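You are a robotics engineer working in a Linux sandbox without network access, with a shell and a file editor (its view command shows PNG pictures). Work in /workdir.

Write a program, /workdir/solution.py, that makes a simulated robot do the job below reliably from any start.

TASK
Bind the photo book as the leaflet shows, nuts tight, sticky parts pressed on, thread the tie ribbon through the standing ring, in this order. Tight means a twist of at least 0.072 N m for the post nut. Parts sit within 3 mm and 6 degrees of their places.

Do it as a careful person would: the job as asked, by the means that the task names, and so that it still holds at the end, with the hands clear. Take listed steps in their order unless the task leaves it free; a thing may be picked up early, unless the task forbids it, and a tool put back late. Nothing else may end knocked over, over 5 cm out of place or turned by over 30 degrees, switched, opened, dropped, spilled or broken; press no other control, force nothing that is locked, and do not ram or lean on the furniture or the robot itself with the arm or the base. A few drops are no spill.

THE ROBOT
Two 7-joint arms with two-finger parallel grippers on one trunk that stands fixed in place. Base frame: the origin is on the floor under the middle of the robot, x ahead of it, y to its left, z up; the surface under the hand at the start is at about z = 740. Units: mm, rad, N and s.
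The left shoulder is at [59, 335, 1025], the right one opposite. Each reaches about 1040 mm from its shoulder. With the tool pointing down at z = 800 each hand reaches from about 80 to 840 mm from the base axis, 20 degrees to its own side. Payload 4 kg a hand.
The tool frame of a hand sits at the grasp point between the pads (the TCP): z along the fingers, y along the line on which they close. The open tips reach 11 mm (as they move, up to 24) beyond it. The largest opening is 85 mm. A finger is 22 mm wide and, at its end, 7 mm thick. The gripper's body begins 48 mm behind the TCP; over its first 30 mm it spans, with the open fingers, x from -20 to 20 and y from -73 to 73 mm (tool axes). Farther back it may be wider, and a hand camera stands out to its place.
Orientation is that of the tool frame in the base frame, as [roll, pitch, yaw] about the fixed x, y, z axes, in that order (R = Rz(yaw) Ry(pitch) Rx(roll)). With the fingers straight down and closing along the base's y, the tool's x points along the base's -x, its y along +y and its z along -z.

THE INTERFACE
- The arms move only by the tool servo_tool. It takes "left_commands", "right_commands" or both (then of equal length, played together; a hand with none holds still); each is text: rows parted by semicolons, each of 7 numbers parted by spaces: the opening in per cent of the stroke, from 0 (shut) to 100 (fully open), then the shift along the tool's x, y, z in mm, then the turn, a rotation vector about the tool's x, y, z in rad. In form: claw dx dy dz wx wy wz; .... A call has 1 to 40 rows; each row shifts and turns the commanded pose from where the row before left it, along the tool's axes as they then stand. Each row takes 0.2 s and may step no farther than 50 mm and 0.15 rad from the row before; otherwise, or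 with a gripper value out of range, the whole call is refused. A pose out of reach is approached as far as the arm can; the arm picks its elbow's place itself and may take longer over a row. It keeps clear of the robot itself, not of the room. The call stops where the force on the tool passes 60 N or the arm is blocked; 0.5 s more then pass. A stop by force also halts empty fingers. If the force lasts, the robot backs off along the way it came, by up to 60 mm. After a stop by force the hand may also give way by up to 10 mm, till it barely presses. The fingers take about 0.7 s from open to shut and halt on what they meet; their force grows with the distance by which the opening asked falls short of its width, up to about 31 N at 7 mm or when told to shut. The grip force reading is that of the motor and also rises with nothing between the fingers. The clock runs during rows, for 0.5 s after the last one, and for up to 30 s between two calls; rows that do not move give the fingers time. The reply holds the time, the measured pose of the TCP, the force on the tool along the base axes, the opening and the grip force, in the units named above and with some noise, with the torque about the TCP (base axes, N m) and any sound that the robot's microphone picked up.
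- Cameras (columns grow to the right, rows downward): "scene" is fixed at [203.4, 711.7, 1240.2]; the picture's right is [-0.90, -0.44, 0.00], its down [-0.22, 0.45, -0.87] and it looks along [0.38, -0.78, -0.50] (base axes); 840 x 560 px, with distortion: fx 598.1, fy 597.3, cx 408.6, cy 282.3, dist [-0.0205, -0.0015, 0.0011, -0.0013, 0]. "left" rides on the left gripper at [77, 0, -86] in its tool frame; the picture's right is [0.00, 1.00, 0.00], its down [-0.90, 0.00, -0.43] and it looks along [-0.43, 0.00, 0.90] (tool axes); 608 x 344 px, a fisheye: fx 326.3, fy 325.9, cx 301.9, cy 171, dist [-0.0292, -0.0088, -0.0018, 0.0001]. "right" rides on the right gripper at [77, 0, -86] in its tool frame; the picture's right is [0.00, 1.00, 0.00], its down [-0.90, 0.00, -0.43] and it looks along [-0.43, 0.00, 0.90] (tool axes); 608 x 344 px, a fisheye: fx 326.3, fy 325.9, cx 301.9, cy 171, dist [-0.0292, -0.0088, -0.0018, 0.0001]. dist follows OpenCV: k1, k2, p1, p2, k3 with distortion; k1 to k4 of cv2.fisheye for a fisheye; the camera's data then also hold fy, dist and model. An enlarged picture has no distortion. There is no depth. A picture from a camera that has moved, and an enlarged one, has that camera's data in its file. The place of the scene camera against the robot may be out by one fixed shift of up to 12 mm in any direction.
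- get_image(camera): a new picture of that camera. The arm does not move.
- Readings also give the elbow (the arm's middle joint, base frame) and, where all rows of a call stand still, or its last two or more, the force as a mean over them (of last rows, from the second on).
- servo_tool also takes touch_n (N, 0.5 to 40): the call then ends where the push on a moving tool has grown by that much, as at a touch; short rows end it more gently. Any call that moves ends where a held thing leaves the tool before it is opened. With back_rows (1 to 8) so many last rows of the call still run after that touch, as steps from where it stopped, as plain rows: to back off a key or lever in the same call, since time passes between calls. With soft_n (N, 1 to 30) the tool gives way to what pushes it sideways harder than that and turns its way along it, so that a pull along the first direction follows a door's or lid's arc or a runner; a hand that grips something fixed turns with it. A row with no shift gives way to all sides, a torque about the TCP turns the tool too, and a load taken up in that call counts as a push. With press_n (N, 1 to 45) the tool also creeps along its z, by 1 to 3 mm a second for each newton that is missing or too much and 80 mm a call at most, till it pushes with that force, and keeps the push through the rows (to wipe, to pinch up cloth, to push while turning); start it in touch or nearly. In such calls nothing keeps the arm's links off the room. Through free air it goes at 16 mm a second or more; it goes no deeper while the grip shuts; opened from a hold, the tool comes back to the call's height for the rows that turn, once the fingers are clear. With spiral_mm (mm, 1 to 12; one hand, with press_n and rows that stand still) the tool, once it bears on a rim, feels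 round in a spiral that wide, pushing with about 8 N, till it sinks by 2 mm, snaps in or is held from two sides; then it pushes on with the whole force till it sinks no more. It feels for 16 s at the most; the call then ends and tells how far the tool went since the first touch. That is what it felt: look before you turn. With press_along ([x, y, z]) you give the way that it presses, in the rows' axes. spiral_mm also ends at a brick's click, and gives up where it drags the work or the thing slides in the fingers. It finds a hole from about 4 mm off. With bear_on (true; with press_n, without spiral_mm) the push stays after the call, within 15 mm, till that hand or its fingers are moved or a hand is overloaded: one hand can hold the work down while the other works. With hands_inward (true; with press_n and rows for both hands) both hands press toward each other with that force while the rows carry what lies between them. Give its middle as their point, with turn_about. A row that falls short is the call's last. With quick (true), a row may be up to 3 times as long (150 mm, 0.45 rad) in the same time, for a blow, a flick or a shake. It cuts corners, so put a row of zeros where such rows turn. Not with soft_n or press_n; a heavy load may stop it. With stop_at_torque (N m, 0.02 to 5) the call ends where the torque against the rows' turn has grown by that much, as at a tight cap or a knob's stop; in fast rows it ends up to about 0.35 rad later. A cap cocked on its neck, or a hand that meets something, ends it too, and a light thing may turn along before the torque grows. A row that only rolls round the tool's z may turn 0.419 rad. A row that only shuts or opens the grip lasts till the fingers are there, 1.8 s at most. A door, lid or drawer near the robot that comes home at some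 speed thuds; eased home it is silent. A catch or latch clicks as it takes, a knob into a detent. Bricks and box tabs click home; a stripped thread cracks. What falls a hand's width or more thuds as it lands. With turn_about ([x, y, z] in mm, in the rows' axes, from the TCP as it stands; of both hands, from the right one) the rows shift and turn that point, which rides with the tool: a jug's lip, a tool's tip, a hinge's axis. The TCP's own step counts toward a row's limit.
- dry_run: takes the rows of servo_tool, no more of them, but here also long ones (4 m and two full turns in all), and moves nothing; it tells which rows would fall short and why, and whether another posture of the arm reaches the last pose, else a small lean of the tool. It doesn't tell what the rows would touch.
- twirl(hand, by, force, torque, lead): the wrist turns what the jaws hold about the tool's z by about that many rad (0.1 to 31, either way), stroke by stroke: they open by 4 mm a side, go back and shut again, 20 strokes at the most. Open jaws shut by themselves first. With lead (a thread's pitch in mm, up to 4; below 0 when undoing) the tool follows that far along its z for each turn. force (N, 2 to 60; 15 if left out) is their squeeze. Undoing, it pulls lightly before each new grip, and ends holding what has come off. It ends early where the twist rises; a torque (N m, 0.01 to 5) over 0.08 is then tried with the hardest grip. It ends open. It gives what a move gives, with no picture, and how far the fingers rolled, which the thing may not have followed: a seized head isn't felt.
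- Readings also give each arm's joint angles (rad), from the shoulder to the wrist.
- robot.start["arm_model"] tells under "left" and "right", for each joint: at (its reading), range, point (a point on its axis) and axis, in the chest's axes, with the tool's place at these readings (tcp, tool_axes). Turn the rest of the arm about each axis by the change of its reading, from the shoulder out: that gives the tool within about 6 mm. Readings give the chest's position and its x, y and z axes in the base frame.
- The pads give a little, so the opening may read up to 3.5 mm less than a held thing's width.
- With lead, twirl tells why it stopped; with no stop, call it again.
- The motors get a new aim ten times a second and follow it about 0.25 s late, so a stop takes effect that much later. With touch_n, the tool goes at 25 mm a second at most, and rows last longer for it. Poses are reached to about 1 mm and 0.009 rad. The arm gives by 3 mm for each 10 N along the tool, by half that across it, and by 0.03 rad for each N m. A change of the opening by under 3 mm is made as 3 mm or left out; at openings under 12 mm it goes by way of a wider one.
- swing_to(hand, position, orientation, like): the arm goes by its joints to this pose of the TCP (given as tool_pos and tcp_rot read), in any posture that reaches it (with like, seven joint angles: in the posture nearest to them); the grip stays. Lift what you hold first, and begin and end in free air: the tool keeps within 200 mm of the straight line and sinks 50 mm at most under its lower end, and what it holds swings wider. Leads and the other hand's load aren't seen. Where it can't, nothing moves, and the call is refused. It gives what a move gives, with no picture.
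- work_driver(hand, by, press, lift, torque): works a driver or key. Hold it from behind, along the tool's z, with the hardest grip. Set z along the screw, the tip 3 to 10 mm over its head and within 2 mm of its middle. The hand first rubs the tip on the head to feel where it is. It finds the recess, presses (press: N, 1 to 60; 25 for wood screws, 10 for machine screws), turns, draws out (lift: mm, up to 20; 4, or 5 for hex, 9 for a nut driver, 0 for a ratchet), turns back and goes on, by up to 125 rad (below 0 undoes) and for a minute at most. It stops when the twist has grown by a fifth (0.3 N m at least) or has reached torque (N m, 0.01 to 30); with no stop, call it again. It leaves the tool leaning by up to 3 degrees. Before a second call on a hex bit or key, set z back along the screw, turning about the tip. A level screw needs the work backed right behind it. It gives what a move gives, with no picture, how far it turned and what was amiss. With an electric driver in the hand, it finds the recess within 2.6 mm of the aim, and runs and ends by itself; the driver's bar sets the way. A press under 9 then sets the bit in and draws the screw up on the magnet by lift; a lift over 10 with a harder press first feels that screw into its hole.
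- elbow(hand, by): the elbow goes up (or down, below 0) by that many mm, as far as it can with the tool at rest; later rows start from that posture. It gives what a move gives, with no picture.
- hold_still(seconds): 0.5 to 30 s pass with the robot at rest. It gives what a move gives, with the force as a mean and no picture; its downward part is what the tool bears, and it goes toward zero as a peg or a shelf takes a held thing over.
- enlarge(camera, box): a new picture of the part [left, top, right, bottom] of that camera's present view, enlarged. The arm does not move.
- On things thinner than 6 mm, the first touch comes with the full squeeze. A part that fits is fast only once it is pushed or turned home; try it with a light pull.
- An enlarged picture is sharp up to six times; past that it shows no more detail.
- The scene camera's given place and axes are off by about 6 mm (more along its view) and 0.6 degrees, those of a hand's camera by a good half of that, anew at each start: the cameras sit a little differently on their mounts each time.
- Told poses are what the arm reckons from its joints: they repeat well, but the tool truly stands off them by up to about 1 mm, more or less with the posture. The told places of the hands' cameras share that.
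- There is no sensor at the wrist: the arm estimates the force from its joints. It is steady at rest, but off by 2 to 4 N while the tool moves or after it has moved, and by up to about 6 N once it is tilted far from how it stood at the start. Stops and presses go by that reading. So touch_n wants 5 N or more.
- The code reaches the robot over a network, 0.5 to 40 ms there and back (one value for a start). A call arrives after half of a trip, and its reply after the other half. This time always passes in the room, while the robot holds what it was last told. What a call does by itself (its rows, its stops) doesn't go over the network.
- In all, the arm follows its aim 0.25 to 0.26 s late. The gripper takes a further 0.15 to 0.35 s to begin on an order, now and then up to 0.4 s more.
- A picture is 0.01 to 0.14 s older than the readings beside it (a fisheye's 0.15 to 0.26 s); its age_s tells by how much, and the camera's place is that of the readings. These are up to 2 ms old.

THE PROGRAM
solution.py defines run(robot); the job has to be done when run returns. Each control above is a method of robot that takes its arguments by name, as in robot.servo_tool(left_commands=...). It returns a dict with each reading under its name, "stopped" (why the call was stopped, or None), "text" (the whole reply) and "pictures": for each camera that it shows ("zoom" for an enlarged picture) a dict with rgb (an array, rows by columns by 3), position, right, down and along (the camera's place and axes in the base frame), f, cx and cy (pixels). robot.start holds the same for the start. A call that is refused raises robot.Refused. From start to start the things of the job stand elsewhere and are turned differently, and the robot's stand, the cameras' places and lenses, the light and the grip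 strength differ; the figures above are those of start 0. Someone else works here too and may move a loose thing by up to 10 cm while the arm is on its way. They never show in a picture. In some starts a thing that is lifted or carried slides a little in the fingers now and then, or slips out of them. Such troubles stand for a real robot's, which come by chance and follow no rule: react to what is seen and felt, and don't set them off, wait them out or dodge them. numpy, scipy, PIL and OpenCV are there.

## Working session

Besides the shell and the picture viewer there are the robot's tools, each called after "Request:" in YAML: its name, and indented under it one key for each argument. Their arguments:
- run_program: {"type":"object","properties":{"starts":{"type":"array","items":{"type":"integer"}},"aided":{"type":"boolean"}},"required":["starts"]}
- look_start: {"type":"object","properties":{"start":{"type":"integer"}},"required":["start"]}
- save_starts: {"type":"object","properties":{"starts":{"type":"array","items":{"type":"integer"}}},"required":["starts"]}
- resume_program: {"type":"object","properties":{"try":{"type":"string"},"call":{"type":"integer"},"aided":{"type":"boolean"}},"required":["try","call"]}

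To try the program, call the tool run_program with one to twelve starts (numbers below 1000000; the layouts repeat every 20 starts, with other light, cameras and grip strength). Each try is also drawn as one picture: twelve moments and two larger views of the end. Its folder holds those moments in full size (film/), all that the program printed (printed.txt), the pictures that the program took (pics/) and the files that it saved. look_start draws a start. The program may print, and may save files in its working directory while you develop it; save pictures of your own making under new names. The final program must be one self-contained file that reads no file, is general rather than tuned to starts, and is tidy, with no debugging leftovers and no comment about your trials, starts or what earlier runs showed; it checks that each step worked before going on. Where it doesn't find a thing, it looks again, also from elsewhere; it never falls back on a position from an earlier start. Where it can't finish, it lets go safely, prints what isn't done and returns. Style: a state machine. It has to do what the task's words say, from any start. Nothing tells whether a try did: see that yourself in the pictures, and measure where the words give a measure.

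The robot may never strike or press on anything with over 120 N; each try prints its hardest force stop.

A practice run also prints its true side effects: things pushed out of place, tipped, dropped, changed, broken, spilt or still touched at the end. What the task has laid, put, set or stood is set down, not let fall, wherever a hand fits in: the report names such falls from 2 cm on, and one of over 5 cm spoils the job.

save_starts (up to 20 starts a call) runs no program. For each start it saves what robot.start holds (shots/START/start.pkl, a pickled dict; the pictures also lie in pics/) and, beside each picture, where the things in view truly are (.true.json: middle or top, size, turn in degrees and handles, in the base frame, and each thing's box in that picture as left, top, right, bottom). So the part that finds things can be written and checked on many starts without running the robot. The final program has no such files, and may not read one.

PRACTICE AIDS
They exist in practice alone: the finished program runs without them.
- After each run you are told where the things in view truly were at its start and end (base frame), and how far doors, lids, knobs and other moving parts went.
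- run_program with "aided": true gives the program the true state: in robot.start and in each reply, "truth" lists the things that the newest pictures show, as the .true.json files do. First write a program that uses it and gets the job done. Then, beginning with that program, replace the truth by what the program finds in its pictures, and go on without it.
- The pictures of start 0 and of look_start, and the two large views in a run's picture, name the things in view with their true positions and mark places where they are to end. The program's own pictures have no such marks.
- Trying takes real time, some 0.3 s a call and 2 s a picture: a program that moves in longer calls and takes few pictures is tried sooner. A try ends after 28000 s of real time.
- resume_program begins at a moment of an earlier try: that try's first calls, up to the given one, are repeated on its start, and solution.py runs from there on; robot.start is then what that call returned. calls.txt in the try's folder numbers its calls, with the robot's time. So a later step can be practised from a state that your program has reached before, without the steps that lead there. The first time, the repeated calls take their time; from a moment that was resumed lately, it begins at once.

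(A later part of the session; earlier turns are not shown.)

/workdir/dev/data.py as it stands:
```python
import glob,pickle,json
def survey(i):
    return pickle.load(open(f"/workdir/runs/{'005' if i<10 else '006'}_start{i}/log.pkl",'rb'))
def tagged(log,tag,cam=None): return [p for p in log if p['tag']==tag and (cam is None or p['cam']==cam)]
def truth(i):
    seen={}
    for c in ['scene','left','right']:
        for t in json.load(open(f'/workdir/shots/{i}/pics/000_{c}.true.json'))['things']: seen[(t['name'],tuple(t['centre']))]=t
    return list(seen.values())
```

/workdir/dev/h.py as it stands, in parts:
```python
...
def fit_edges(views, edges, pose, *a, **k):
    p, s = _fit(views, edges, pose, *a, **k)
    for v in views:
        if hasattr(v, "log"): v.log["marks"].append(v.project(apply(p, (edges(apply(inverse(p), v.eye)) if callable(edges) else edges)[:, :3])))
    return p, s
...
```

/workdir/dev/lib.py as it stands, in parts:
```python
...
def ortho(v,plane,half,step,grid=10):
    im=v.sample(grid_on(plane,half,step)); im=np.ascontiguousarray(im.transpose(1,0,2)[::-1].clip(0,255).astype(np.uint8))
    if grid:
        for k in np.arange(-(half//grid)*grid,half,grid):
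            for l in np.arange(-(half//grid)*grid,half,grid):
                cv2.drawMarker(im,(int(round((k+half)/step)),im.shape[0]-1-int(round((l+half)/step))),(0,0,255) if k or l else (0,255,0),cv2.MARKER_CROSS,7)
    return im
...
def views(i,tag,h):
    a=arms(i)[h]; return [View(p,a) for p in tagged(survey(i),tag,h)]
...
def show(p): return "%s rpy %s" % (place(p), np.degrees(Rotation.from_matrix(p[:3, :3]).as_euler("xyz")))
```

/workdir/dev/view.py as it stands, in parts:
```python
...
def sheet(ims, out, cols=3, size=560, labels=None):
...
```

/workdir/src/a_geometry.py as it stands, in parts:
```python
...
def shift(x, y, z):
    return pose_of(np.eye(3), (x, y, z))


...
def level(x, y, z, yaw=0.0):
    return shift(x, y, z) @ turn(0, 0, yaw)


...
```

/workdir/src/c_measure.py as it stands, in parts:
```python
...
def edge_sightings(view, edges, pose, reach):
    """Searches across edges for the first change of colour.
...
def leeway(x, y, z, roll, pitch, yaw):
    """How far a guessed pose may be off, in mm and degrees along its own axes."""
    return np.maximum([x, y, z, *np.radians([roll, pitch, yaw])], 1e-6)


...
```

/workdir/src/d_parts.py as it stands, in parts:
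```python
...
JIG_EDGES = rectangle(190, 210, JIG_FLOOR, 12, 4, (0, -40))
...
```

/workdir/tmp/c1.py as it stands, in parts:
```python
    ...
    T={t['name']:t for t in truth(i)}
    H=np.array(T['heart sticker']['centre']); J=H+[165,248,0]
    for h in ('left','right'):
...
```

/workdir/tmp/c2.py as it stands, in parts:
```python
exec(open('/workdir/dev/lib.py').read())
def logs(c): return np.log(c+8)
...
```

View /workdir/tmp/a.png

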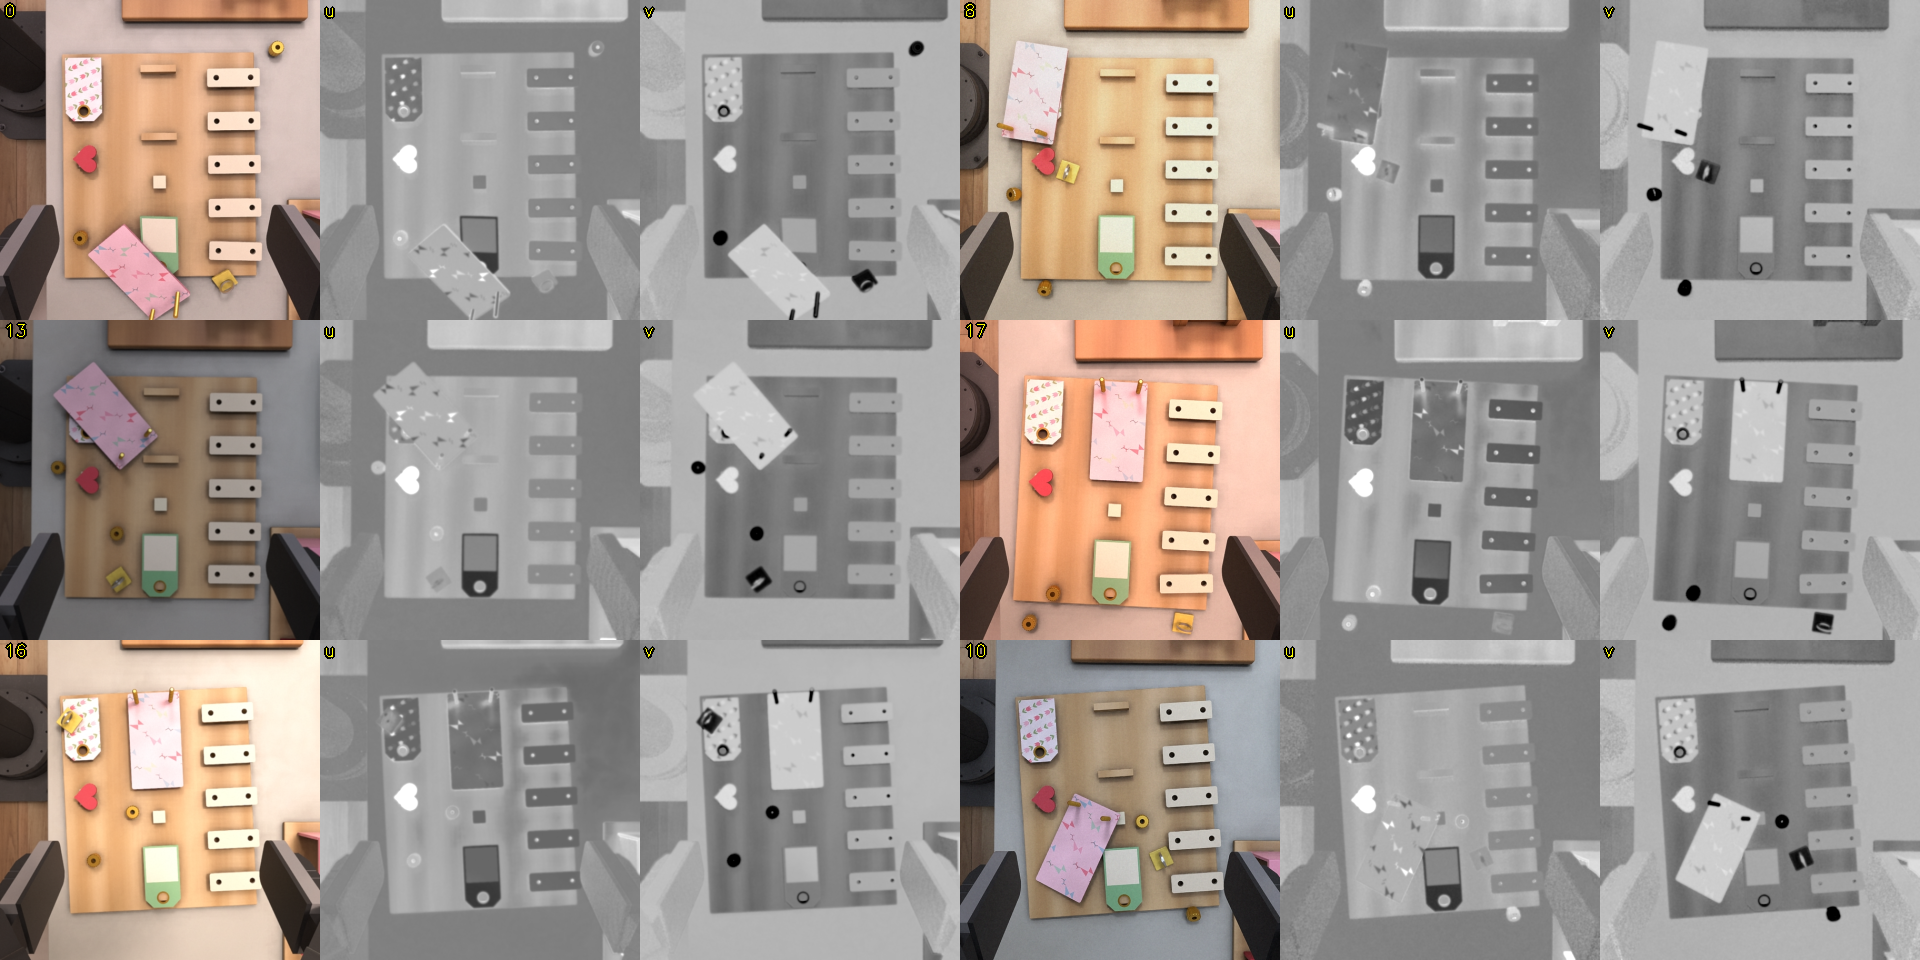

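```bash
cd /workdir; grep -v "^\[\[" runs/017_start5/out.txt | cut -c1-170 | head -75; sed -n '/^def screw\|^@dev/,$p' runs/023_start5/solution.py | tail -45; cat runs/023_start5/out.txt | cut -c1-220 | tail -40
```

```text
(array([ 1.52, -0.03, -5.34,  0.  , -0.  , -0.01, -0.  , -0.37]), np.float64(0.12732969065013608), 66, 6)
(array([-3.51, -2.89,  6.33, -0.  , -0.  , -0.01, -0.  ,  0.22]), np.float64(0.05461546664044116), 60, 5)
jig [635.05 -94.39 790.  ] rpy [  0.     0.   -89.46] 0.04
tag [ 551.95 -436.53  754.  ] rpy [  0.    -0.   -89.48] 1.0
at grip right t 72.7 [ 551.7 -416.6  773.7] F [0.7, 1.5, -0.1] w 54.5 g 0.0 None
closed right t 75.2 [ 551.7 -416.6  773.9] F [0.6, 1.4, 0.1] w 39.9 g 19.9 None
lifted right t 77.4 [ 551.1 -416.3  803.8] F [0.6, 1.5, 0.7] w 39.9 g 20.2 None
  in hand: share 0.99 [ 0.2  -0.18 -0.15] rpy [-0.39 -0.03  0.23]
  in hand: share 1.00 [ 0.02 -0.   -0.01] rpy [-0.27  0.01  0.09]
release right t 85.5 [ 635.6 -119.3  812.3] F [0.4, 1.6, -0.2] w 39.9 g 20.6 None
tag in jig [45.16  0.7  -1.5 ] rpy [ 0.   -0.    0.26] 0.9064748201438849
cover [ 552.   -281.61  754.  ] rpy [  0.    -0.   -89.47] 0.9096385542168675
at grip right t 102.9 [ 551.3 -237.6  791.1] F [-0.8, 1.3, 0.7] w 56.8 g 0.0 None
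closed right t 105.7 [ 551.  -237.6  791.3] F [1.1, 1.6, 1.0] w 42.2 g 42.4 None
lifted right t 108.1 [ 551.2 -237.6  820.9] F [0.3, 1.3, 0.6] w 42.2 g 42.0 None
  in hand: share 0.88 [ 0.56 -0.44 -0.48] rpy [-0.02 -0.04  0.18]
  in hand: share 0.90 [0.36 0.03 0.12] rpy [-0.07  0.35  0.02]
down right t 116.8 [634.9 -49.8 827.7] F [-0.2, 0.2, 2.3] w 42.2 g 42.8 stopped in row 8 (right hand): the force on the tool changed by as much as was asked; the commande
  in hand: share 0.86 [1.3  0.03 0.61] rpy [-0.02 -0.41 -0.02]
cover in jig [-0.02 -0.4   0.  ] rpy [0.   0.   0.36] 0.8795180722891566
pressed right t 133.3 [ 635.5 -123.5  816.7] F [-7.9, -2.6, 25.9] w 0.0 g 33.1 None
cover in jig right [634.56 -94.72 790.97] rpy [ -0.08  -0.14 -89.46] 0.9703703703703703
  posts 0.86 [635.13 -50.68 828.63] rpy [ -0.09  -0.14 -89.46]
cover in jig left [634.63 -94.39 790.7 ] rpy [ -0.2   -0.1  -89.44] 0.9692307692307692
  posts 0.95 [635.19 -50.37 828.42] rpy [ -0.44  -0.1  -89.44]
===== blue photo page
part [539.6   82.69 754.  ] rpy [ -0.    -0.   -91.01] 0.9626168224299065
at grip left t 155.5 [539.8 122.9 770.9] F [-0.6, -0.2, 1.0] w 72.3 g 0.0 None
closed left t 157.8 [539.8 122.9 771.2] F [-0.6, -0.3, 1.2] w 58.1 g 33.5 None
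lifted left t 160.5 [539.5 123.  801.8] F [0.2, -0.3, -0.1] w 52.1 g 0.0 None
  in hand: share 0.32 [-0.66 -0.09 -0.92] rpy [ 0.17 -1.84  0.19]
  in hand: share 0.40 [ 0.44 -0.17 -0.07] rpy [ 0.23 -0.13  0.14]
  posts 0.98 [634.49 -50.31 828.53] rpy [ -0.84  -0.11 -89.92]
  err [ 0.44 -0.06 -0.26]  err [ 0.24 -0.16  0.44]  err [ 0.24 -0.26 -0.06]  err [ 0.04 -0.16  0.24]
on posts left t 171.8 [634.  -54.5 843.9] F [0.9, -1.8, 2.4] w 52.1 g 0.0 None
  in hand: share 0.26 [ 1.99  0.71 -0.61] rpy [ 0.01 -0.66 -0.15]
down left t 173.7 [633.8 -54.7 822.2] F [0.6, -0.1, 2.0] w 52.1 g 0.0 None
  lies 0.78 [0.03 0.51 0.47] rpy [-1.28 -0.11  0.53]
  posts 0.78 [635.04 -50.39 828.41] rpy [ -1.02  -0.1  -89.53]
part [ 635.07 -253.74  754.  ] rpy [  0.    -0.   -89.44] 1.0
at grip right t 191.1 [ 634.9 -253.3  771.1] F [-0.6, 0.6, 0.3] w 72.3 g 0.1 None
closed right t 193.4 [ 634.9 -253.4  771.3] F [-0.7, 0.1, 0.3] w 58.4 g 33.0 None
lifted right t 195.8 [ 635.5 -253.6  801.9] F [-0.3, 0.3, 0.9] w 58.4 g 34.0 None
  in hand: share 0.96 [ 0.62 -0.29 -0.46] rpy [-0.58 -0.53  0.24]
  in hand: share 0.98 [ 0.1  -0.   -0.12] rpy [-0.19 -0.35  0.08]
  posts 0.70 [635.81 -50.8  828.57] rpy [ -0.42  -0.14 -88.49]
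  err [-0.31 -0.18  0.03]  err [-0.51 -0.08  0.53]  err [-0.51  0.12 -0.07]  err [-0.01  0.22  0.23]
on posts right t 206.6 [635.2 -49.9 842.4] F [-0.5, 0.5, 0.7] w 58.4 g 33.3 None
  in hand: share 1.00 [ 0.02  0.   -0.01] rpy [-0.1   0.06  0.05]
down right t 208.6 [635.7 -50.3 821. ] F [-0.7, 1.2, -0.4] w 58.1 g 33.3 None
  lies 0.87 [-44.23  -0.93   3.65] rpy [-0.64 -0.24 -1.32]
  posts 1.00 [635.15 -50.4  828.43] rpy [ -0.47  -0.14 -89.31]
===== yellow photo page
part [621.72 213.49 754.  ] rpy [ -0.    -0.   -88.03] 0.9392523364485982
at grip left t 225.3 [621.5 253.8 771.4] F [-0.3, -1.1, 2.2] w 71.9 g 0.0 None
closed left t 227.6 [621.5 253.8 771.5] F [-0.3, -1.1, 2.3] w 58.4 g 33.4 None
lifted left t 230.1 [622.5 254.5 801.9] F [-0.2, -0.1, -0.1] w 58.4 g 33.5 None
  in hand: share 0.94 [ 0.47  0.89 -0.32] rpy [ 0.2 -0.3 -0.2]
  in hand: share 0.95 [ 0.03 -0.01 -0.01] rpy [ 0.08  0.07 -0.04]
  posts 0.83 [634.73 -49.73 828.37] rpy [ -1.07  -0.1  -89.53]
  err [0.35 0.68 0.85]  err [0.45 0.38 0.05]  err [0.35 0.28 0.45]  err [ 0.35  0.58 -0.35]
on posts left t 241.7 [634.8 -53.1 842.2] F [-2.0, -1.6, 1.6] w 58.4 g 33.6 None
  in hand: share 0.99 [-0.1  -0.01 -0.02] rpy [ 0.04 -0.09 -0.08]
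down left t 243.7 [634.8 -53.2 820.5] F [-0.6, -0.2, 1.7] w 58.4 g 33.1 None
  lies 0.93 [-0.31  0.39  4.5 ] rpy [-0.99  1.93 -0.06]
  posts 1.00 [635.06 -49.91 828.26] rpy [ -1.15  -0.1  -89.24]
part [ 634.98 -301.36  754.  ] rpy [  0.    -0.   -89.45] 1.0
at grip right t 260.9 [ 634.6 -301.5  771.2] F [-1.0, 1.4, 0.9] w 72.3 g 0.1 None
closed right t 263.1 [ 634.6 -301.6  771.4] F [0.7, 1.0, 0.7] w 58.1 g 33.4 None
lifted right t 265.6 [ 634.8 -302.   801.5] F [0.3, -0.3, 0.2] w 58.1 g 33.4 None
  in hand: share 0.93 [ 1.26 -0.51 -0.43] rpy [-0.91 -0.27  0.37]
  in hand: share 0.97 [0.11 0.02 0.19] rpy [-0.24 -0.71  0.11]
  posts 0.61 [635.72 -50.49 828.46] rpy [ -0.72  -0.14 -88.68]
  err [ 0.02 -0.14  0.98]  err [-0.08 -0.24  0.28]  err [-0.08 -0.14  0.98]  err [ 0.02 -0.24 -0.02]
on posts right t 276.7 [635.3 -49.8 842.5] F [0.4, 0.3, 1.0] w 58.1 g 33.6 None
@dev
def run(robot):
    link, L, R = resumed(robot); R.opening = 85
    book = level(635.16, -94.27, 790.5, math.radians(-89.2))
    nut = level(450.16, -401.65, 746.2, -math.pi / 2)
    hold = take(R, nut, (0, 0, 2), 15, False, below=0, squeeze=7)
    hold = inhand(R, hold, NUT_TOP_EDGES, (0, 0, 10), 20)
    goal = book @ shift(-44, -19, 0) @ inverse(hold)
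    R.travel(raised(goal, POST_TOP + 6) @ shift(20, 0, 0), 890); R.wait()
    v = R.look(apply(book, (-44, 0, 38)), 40); hold = inhand(R, hold, NUT_TOP_EDGES, (0, 0, 10), 20, v)
    book = posts(v, book, 29); flat = level(*place(book), heading(book))
    goal = flat @ shift(-44, -19, 0) @ inverse(hold)
    for h in (6, 4.5, 3, 1.5): R.go(raised(goal, POST_TOP + h), pace=10)
    R.go(raised(goal, POST_TOP - 6), pace=1, touch_n=5); R.wait(); state(R, "on post"); print(show(inverse(flat) @ R.pose @ hold))
    hold = inhand(R, hold, NUT_TOP_EDGES, (0, 0, 10), 20)
    g = flat @ shift(-44, -19, 0)
    for k in range(9):
        r = link.call("twirl", hand="right", by=7.5 if k < 5 else 5, lead=0.8, torque=0.1); R.forget_aim(); t = r["text"].split("\n"); print([l for l in t if not l.startswith(("left", "chest", "right_joint", "right_elbow"))])
        v = R.look(apply(R.pose @ hold, (0, 0, 10)), 25)
        p = clearest([v], NUT_TOP_EDGES, variations(g, z=np.arange(27, 40, 0.4)))
        p, s = fit_edges([v], NUT_TOP_EDGES, p, leeway(0.01, 0.01, 3, 0, 0, 0), (1.2, 1.2, 1.2)); print("nut on post", show(inverse(g) @ p), s)
        if r["fingers rolled"] < (7.4 if k < 5 else 4.9): break
        R.opening = 23
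        R.go(pinch(place(p) + 1.0 * UP, R.wound(R.pose), 15), pace=2)
    R.opening = R.width; R.go(raised(R.pose, 40), pace=10); R.opening = 85
    nutz(R, flat, 1); rest(R)
at grip right t 546.1 [ 451.  -401.3  772.7] F [-0.2, -0.9, -0.2] w 29.7 g 0.0 None
closed right t 549.0 [ 450.9 -401.3  772.5] F [-0.2, -0.9, -0.2] w 14.9 g 42.9 None
lifted right t 551.2 [ 450.8 -400.9  802.7] F [0.8, 0.1, 0.4] w 14.9 g 42.8 None
  in hand: share 0.90 [-0.35  0.6  -0.04] rpy [-0.11  0.16 -0.  ]
  in hand: share 1.00 [ 0.02 -0.   -0.11] rpy [0.   0.11 0.  ]
  posts 0.49 [635.35 -49.99 828.54] rpy [ -0.11   0.   -88.82]
on post right t 563.2 [616.5 -49.8 851.9] F [-0.5, 1.6, 4.1] w 14.9 g 42.2 None
[-44.51 -18.81  34.9 ] rpy [0.12 0.16 0.02]
  in hand: share 0.94 [0.06 0.06 0.02] rpy [-0.01 -0.32  0.  ]
['time_s: 596.5', 'right_tool_pos: [615.5, -49.6, 851.2]', 'right_tcp_rot: [3.137, 0.009, 0.375]', 'right_force: [1.4, 0.3, 0.6]', 'right_mean force: [1.11, 0.28, 0.81]', 'right_torque: [-0.05, 0.48, -0.01]', 'right_grip
nut on post [ 0.    0.   34.42] rpy [-0.  0. -0.] 1.0
['time_s: 631.2', 'right_tool_pos: [616.1, -49.5, 849.9]', 'right_tcp_rot: [3.14, -0.007, -0.843]', 'right_force: [0.2, 1.4, -0.1]', 'right_mean force: [0.18, 1.39, -0.12]', 'right_torque: [-0.47, 0.1, 0.13]', 'right_gri
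nut on post [-0.    0.   33.82] rpy [-0. -0.  0.] 0.875
['time_s: 666.0', 'right_tool_pos: [617.5, -50.0, 849.2]', 'right_tcp_rot: [3.14, -0.002, -2.065]', 'right_force: [0.1, 1.6, 0.5]', 'right_mean force: [0.03, 1.67, 0.47]', 'right_torque: [-0.41, -0.07, -0.04]', 'right_gr
nut on post [ 0.    0.   33.63] rpy [-0.  0. -0.] 0.2916666666666667
['time_s: 709.0', 'right_tool_pos: [616.3, -50.6, 848.9]', 'right_tcp_rot: [-3.129, -0.009, -0.138]', 'right_force: [0.0, -0.9, 0.9]', 'right_mean force: [0.03, -0.72, 0.68]', 'right_torque: [-0.13, -0.07, 0.01]', 'right
nut on post [ 0.  -0.  31.6] rpy [-0.  0. -0.] 1.0
['time_s: 743.7', 'right_tool_pos: [616.2, -50.8, 846.1]', 'right_tcp_rot: [3.138, -0.005, -1.349]', 'right_force: [0.5, 0.8, 1.1]', 'right_mean force: [0.71, 0.71, 1.18]', 'right_torque: [-0.35, 0.08, -0.02]', 'right_gr
nut on post [ 0.   -0.   29.77] rpy [0. 0. 0.] 0.9375
['time_s: 775.3', 'right_tool_pos: [616.2, -51.3, 844.7]', 'right_tcp_rot: [3.141, -0.007, -0.056]', 'right_force: [0.7, 1.8, -0.8]', 'right_mean force: [0.82, 1.76, -0.71]', 'right_torque: [-0.41, 0.1, -0.03]', 'right_g
nut on post [ 0.   -0.   30.08] rpy [0. 0. 0.] 0.3125
['time_s: 797.1', 'right_tool_pos: [615.3, -51.0, 845.9]', 'right_tcp_rot: [-3.133, 0.007, -1.906]', 'right_force: [0.7, 0.3, 0.4]', 'right_mean force: [0.87, 0.28, 0.35]', 'right_torque: [-0.18, 0.14, 0.04]', 'right_gri
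nut on post [ 0.    0.   28.79] rpy [-0.  0. -0.] 0.3958333333333333
['time_s: 827.8', 'right_tool_pos: [615.5, -50.6, 845.1]', 'right_tcp_rot: [-3.138, 0.005, -0.616]', 'right_force: [0.5, 0.8, 0.7]', 'right_mean force: [0.62, 0.96, 0.73]', 'right_torque: [-0.31, 0.01, -0.01]', 'right_gr
nut on post [ 0.   -0.   28.43] rpy [0. 0. 0.] 0.6875
   STOP twirl the twist at the wrist rose to the torque asked for [616.7, -51.2, 843.8] [-0.9, -1.1, 2.0] [0.661, 0.946, 0.461, 1.075, -0.403, 1.206, -2.253]
['time_s: 843.5', 'right_tool_pos: [616.7, -51.2, 843.8]', 'right_tcp_rot: [3.136, 0.002, -2.026]', 'right_force: [-0.9, -1.1, 2.0]', 'right_mean force: [-1.01, -1.06, 1.87]', 'right_torque: [-0.07, -0.1, 0.11]', 'right_
nut on post [ 0.    0.   28.01] rpy [-0.  0. -0.] 0.5833333333333334
nut on post [ 0.53 -0.09 27.77] rpy [0.16 0.35 0.  ] 0.9895833333333334
```

```bash
cd /workdir; sed -n '/^def rest/,$p' runs/025_start5/solution.py | tail -60; cat runs/025_start5/out.txt | cut -c1-200 | tail -50
```

```text
def rest(arm): arm.travel(level(430, arm.sign * 330, 930, arm.sign * 1.57) @ FINGERS_DOWN)
def two(R, P, r, yaws=(-90, -20), sl=58):
    vs = []
    for yaw in yaws:
        R.travel(R.viewpoint(P, 170, math.radians(yaw), math.radians(sl))); R.wait(); vs.append(R.look(P, r))
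    return vs
@dev
def run(robot):
    link, L, R = resumed(robot); R.opening = 85
    book = level(635.6, -94.3, 790, math.radians(-89.5))
    ring = np.array([[0.9987, -0.0086, 0.0507, 471.1384], [0.0343, 0.8469, -0.5307, -304.5279], [-0.0384, 0.5317, 0.846, 752.1066], [0.0, 0.0, 0.0, 1.0]])
    ring = pose_of(Rotation.from_matrix(ring[:3, :3]).as_matrix(), place(ring))
    grip = ring @ pinch((0, 0, 6), math.pi, 2.5); R.opening = 16
    R.travel(grip @ shift(0, 0, -35)); R.go(grip, pace=8); state(R, "at"); R.jaws(0); state(R, "shut"); R.look(place(ring), 25)
    hold = inverse(grip) @ ring
    R.go(raised(R.pose, 30), pace=8); state(R, "lifted")
    park = book @ shift(40, -100, JIG_FLOOR)
    R.travel(raised(park, 15) @ inverse(hold)); R.wait(); hold = inhand(R, hold, ring_edges, (0, 0, 5), 25, free=leeway(2, .3, 2, .3, 8, .3))
    R.go(raised(park, 1) @ inverse(hold), pace=3); state(R, "park"); R.jaws(16); R.go(raised(R.pose, 30), pace=8); R.opening = 85
    v = over(R, apply(book, (0, 0, 28)), 70, -math.pi / 2)
    cover, s = fit_edges([v], COVER_EDGES, book @ shift(0, 0, 25.5), leeway(3, 3, 2, 1, 2, 3)); print("front", show(inverse(book) @ cover), s)
    R.opening = 72; g = book @ pinch((25, 0, 11), 0, 58); R.travel(raised(g, 35)); R.go(g, pace=8); R.jaws(54); state(R, "square"); R.jaws(72); R.go(raised(g, 35), pace=8)
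    v = over(R, apply(book, (0, 0, 28)), 70, -math.pi / 2)
    cover, s = fit_edges([v], COVER_EDGES, book @ shift(0, 0, 25.5), leeway(3, 3, 2, 1, 2, 3)); print("front", show(inverse(book) @ cover), s)
    top = cover @ shift(0, 0, 3)
    g = level(470, -342, 754, -math.pi / 2); v = over(R, place(g), 30, -math.pi / 2)
    p, s = fit_edges([v], HEART_EDGES, g); print("heart", show(p), s)
    hold = take(R, p, (0, 0, 0.8), 26, False, below=0, squeeze=4); hold = inhand(R, hold, HEART_EDGES, (0, 0, 4), 25)
    goal = top @ shift(-11, 0, 0) @ inverse(hold)
    R.travel(raised(goal, 15)); R.go(raised(goal, 5), pace=5); R.go(raised(goal, -3), pace=1, touch_n=5); state(R, "down"); print(show(inverse(top) @ R.pose @ hold)); R.jaws(36); R.go(raised(R.pose, 25), pace=8)
    press(R, apply(top, (-11, 2, 4)), -math.pi / 2, 22); R.opening = 85
    g = level(469, -265, 754, -math.pi / 2); v = over(R, place(g), 45, -math.pi / 2)
    p, s = fit_edges([v], TAG_EDGES, g); print("tag", show(p), s)
    hold = take(R, p, (22, 0, 0), 40, False, below=2, squeeze=4); hold = inhand(R, hold, TAG_EDGES, (0, 0, 0), 45)
    goal = top @ shift(45, 0, 0) @ inverse(hold)
    R.travel(raised(goal, 15)); R.go(raised(goal, 5), pace=5); R.go(raised(goal, 0.3), pace=1); state(R, "down"); R.jaws(48); R.go(raised(R.pose, 25), pace=8)
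    v = over(R, apply(top, (30, 0, 0)), 60, -math.pi / 2); p, s = fit_edges([v], TAG_EDGES, top @ shift(45, 0, 0)); print("tag", show(inverse(top) @ p), s)
    press(R, apply(top, (32, 0, 1.5)), -math.pi / 2, 22); R.opening = 85
    vs = two(R, place(park), 25); p, s = fit_edges(vs, ring_edges, park, LYING, (3, 2, 1.2, 1.2)); print("ring", show(inverse(park) @ p), s)
    hold = take(R, p, (0, 0, 4), 2.5, False, below=0); hold = inhand(R, hold, ring_edges, (0, 0, 5), 25, free=leeway(2, .3, 2, .3, 8, .3))
    goal = top @ shift(34, 0, 1.5) @ inverse(hold)
    R.travel(raised(goal, 15)); R.go(raised(goal, 5), pace=5); R.go(raised(goal, 1), pace=2); R.wait(10, press_n=22); R.forget_aim(); state(R, "pressed"); R.jaws(16); R.go(raised(R.pose, 30), pace=8); R.opening = 85
    vs = two(R, apply(top, (20, 0, 5)), 50)
    for n, e, g in (("ring", ring_edges, shift(34, 0, 1.5)), ("tag", TAG_EDGES, shift(45, 0, 0)), ("heart", HEART_EDGES, shift(-11, 0, 0))):
        p, s = fit_edges(vs, e, top @ g, ANY_WAY, (3, 2, 1.2, 1.2)); print(n, show(inverse(top) @ p), s)
        if n == "ring": print(p.round(5).tolist())
    rest(R)
    P = apply(book, (0, 130, -50)); L.travel(L.viewpoint(P, 220, 0, math.radians(65))); L.wait(); L.look(P, 100); rest(L)
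at right t 865.8 [ 472.9 -319.5  778.4] F [0.1, 1.3, 1.6] w 15.8 g 0.1 None
shut right t 868.1 [ 473.  -321.   777.5] F [-0.7, -1.9, 0.6] w 2.0 g 36.7 None
lifted right t 869.6 [ 473.2 -321.8  806.8] F [-0.3, -0.9, -1.6] w 2.0 g 37.1 None
  in hand: share 0.29 [ 1.37  0.1  -3.09] rpy [ 0.   -2.47 -0.01]
park right t 883.5 [ 536.6 -135.   786.9] F [0.6, -0.4, -0.2] w 2.0 g 37.7 None
front [ 0.41 -1.16 26.06] rpy [ 0.01 -0.14 -0.84] 0.9337349397590361
square right t 909.8 [ 635.  -119.6  821.2] F [-1.6, -1.0, 1.6] w 58.4 g 23.2 None
front [ 0.07 -1.02 26.07] rpy [ 0.02 -0.17 -0.42] 0.927710843373494
heart [ 469.78 -338.98  754.  ] rpy [ -0.     0.   -92.81] 0.17204301075268819
at grip right t 932.2 [ 469.6 -338.5  778.2] F [0.4, -0.2, 0.1] w 40.3 g 0.0 None
closed right t 934.5 [ 469.5 -338.5  778.3] F [0.3, -0.3, 0.1] w 25.7 g 17.4 None
lifted right t 936.7 [ 469.5 -338.6  808.5] F [0.8, 0.2, 0.7] w 25.7 g 16.9 None
  in hand: share 0.14 [-0.42 -0.74 -0.48] rpy [0.02 0.   0.  ]
down right t 946.2 [635.7 -83.9 842.7] F [-0.5, 0.5, 3.3] w 25.7 g 17.2 None
[-10.25   0.64  -1.12] rpy [-0.13 -0.23  0.21]
pressed right t 956.2 [638.8 -82.3 845.2] F [-5.9, -3.1, 22.0] w 0.0 g 33.6 None
tag [ 468.97 -264.65  754.  ] rpy [  0.    -0.   -89.48] 0.8661417322834646
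at grip right t 971.4 [ 469.5 -286.5  774.8] F [-0.7, -0.7, 1.1] w 54.5 g 0.1 None
closed right t 973.7 [ 469.6 -286.4  775.1] F [0.2, 0.6, 0.6] w 39.9 g 23.4 None
lifted right t 976.2 [ 470.1 -285.8  805.4] F [0.9, -0.2, -0.4] w 39.9 g 23.7 None
  in hand: share 0.89 [ 0.06  0.23 -0.17] rpy [ 0.   -0.01 -0.09]
down right t 984.6 [ 635.4 -161.3  840.3] F [0.1, 0.3, 0.6] w 39.9 g 23.6 None
tag [45.45  0.53  0.  ] rpy [ 0.   -0.    0.13] 0.8976377952755905
pressed right t 1002.5 [ 636.9 -126.5  843.3] F [-3.2, -1.9, 21.5] w 0.0 g 33.0 None
ring [-2.24  0.91 -0.  ] rpy [ 0.   -0.    0.69] 0.6222222222222222
at grip right t 1025.6 [ 536.5 -133.   780.1] F [0.3, -0.2, 1.2] w 15.8 g 0.0 None
closed right t 1027.6 [ 536.6 -133.1  780.1] F [0.2, 0.3, -0.7] w 2.0 g 37.7 None
lifted right t 1029.9 [ 537.1 -133.   810.4] F [-0.1, -0.2, 0.4] w 2.0 g 37.2 None
  in hand: share 0.24 [-1.61 -0.06 -2.84] rpy [ 0.    2.25 -0.  ]
pressed right t 1039.5 [ 635.8 -128.3  848. ] F [-4.0, -1.3, 21.9] w 2.0 g 37.0 None
ring [34.56  1.55  0.43] rpy [-5.53  0.18  0.58] 0.6916666666666667
[[0.01141, 0.99531, 0.09602, 636.17498], [-0.99993, 0.01137, 0.00102, -128.92856], [-7e-05, -0.09602, 0.99538, 819.61151], [0.0, 0.0, 0.0, 1.0]]
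tag [45.17 -0.14 -2.32] rpy [-3.5  -3.77  1.53] 0.3155080213903743
heart [-14.95   1.36   0.86] rpy [ 1.18  8.8  10.11] 0.77
Traceback (most recent call last):
  File "solution.py", line 659, in run
    try: f(robot)
         ~^^^^^^^
  File "solution.py", line 782, in run
    P = apply(book, (0, 130, -50)); L.travel(L.viewpoint(P, 220, 0, math.radians(65))); L.wait(); L.look(P, 100); rest(L)
                                    ~~~~~~~~^^^^^^^^^^^^^^^^^^^^^^^^^^^^^^^^^^^^^^^^^^
  File "solution.py", line 323, in travel
    self.move(above, target)
    ~~~~~~~~~^^^^^^^^^^^^^^^
  File "solution.py", line 309, in move
    raise Trouble(f"the {self.side} arm does not reach its goal")
<run_path>.Trouble: the left arm does not reach its goal
```

```bash
cd /workdir; cat > tmp/j1.py <<'E'
exec(open('/workdir/dev/lib.py').read())
ims=[]
for i,h in ((5,'right'),(8,'left')):
    v=views(i,'jig',h)[0]; T={t['name']:t for t in truth(i)}; H=np.array(T['heart sticker']['centre'])
    g=level(H[0]+165,H[1]+248,790,math.radians(T['heart sticker']['yaw']))
    j,s=fit_edges([v],JIG_EDGES,g,leeway(30,30,0,0,0,10),(30,15,6,3,1.5,1.5)); print(show(j),s,v.eye)
    r=edge_sightings(v,JIG_EDGES,j,2)
    for ax in (0,1):
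        for sg in (1,-1):
            m=r[:,ax]*sg>0.5; print(ax,sg,m.sum(),np.round(np.percentile(r[m,6],[10,50,90]),2) if m.any() else '')
    ims+=[ortho(v,j@shift(0,0,z),65,0.16) for z in (0,9)]
sheet(ims,'/workdir/tmp/a.png',2,812)
E
python tmp/j1.py
```

```text
[596.63 -65.35 790.  ] rpy [ -0.    0.  -89.4] 0.4606741573033708 [ 624.57  -81.93 1021.36]
0 1 41 [-1.21  0.01  0.92]
0 -1 0 
1 1 48 [-0.64  0.03  0.98]
1 -1 0 
[684.3   19.33 790.  ] rpy [  0.     0.   -89.82] 0.5894736842105263 [ 678.46   58.38 1028.12]
0 1 0 
0 -1 52 [-1.19 -0.08  1.21]
1 1 43 [-0.14  0.    0.03]
1 -1 0 
```

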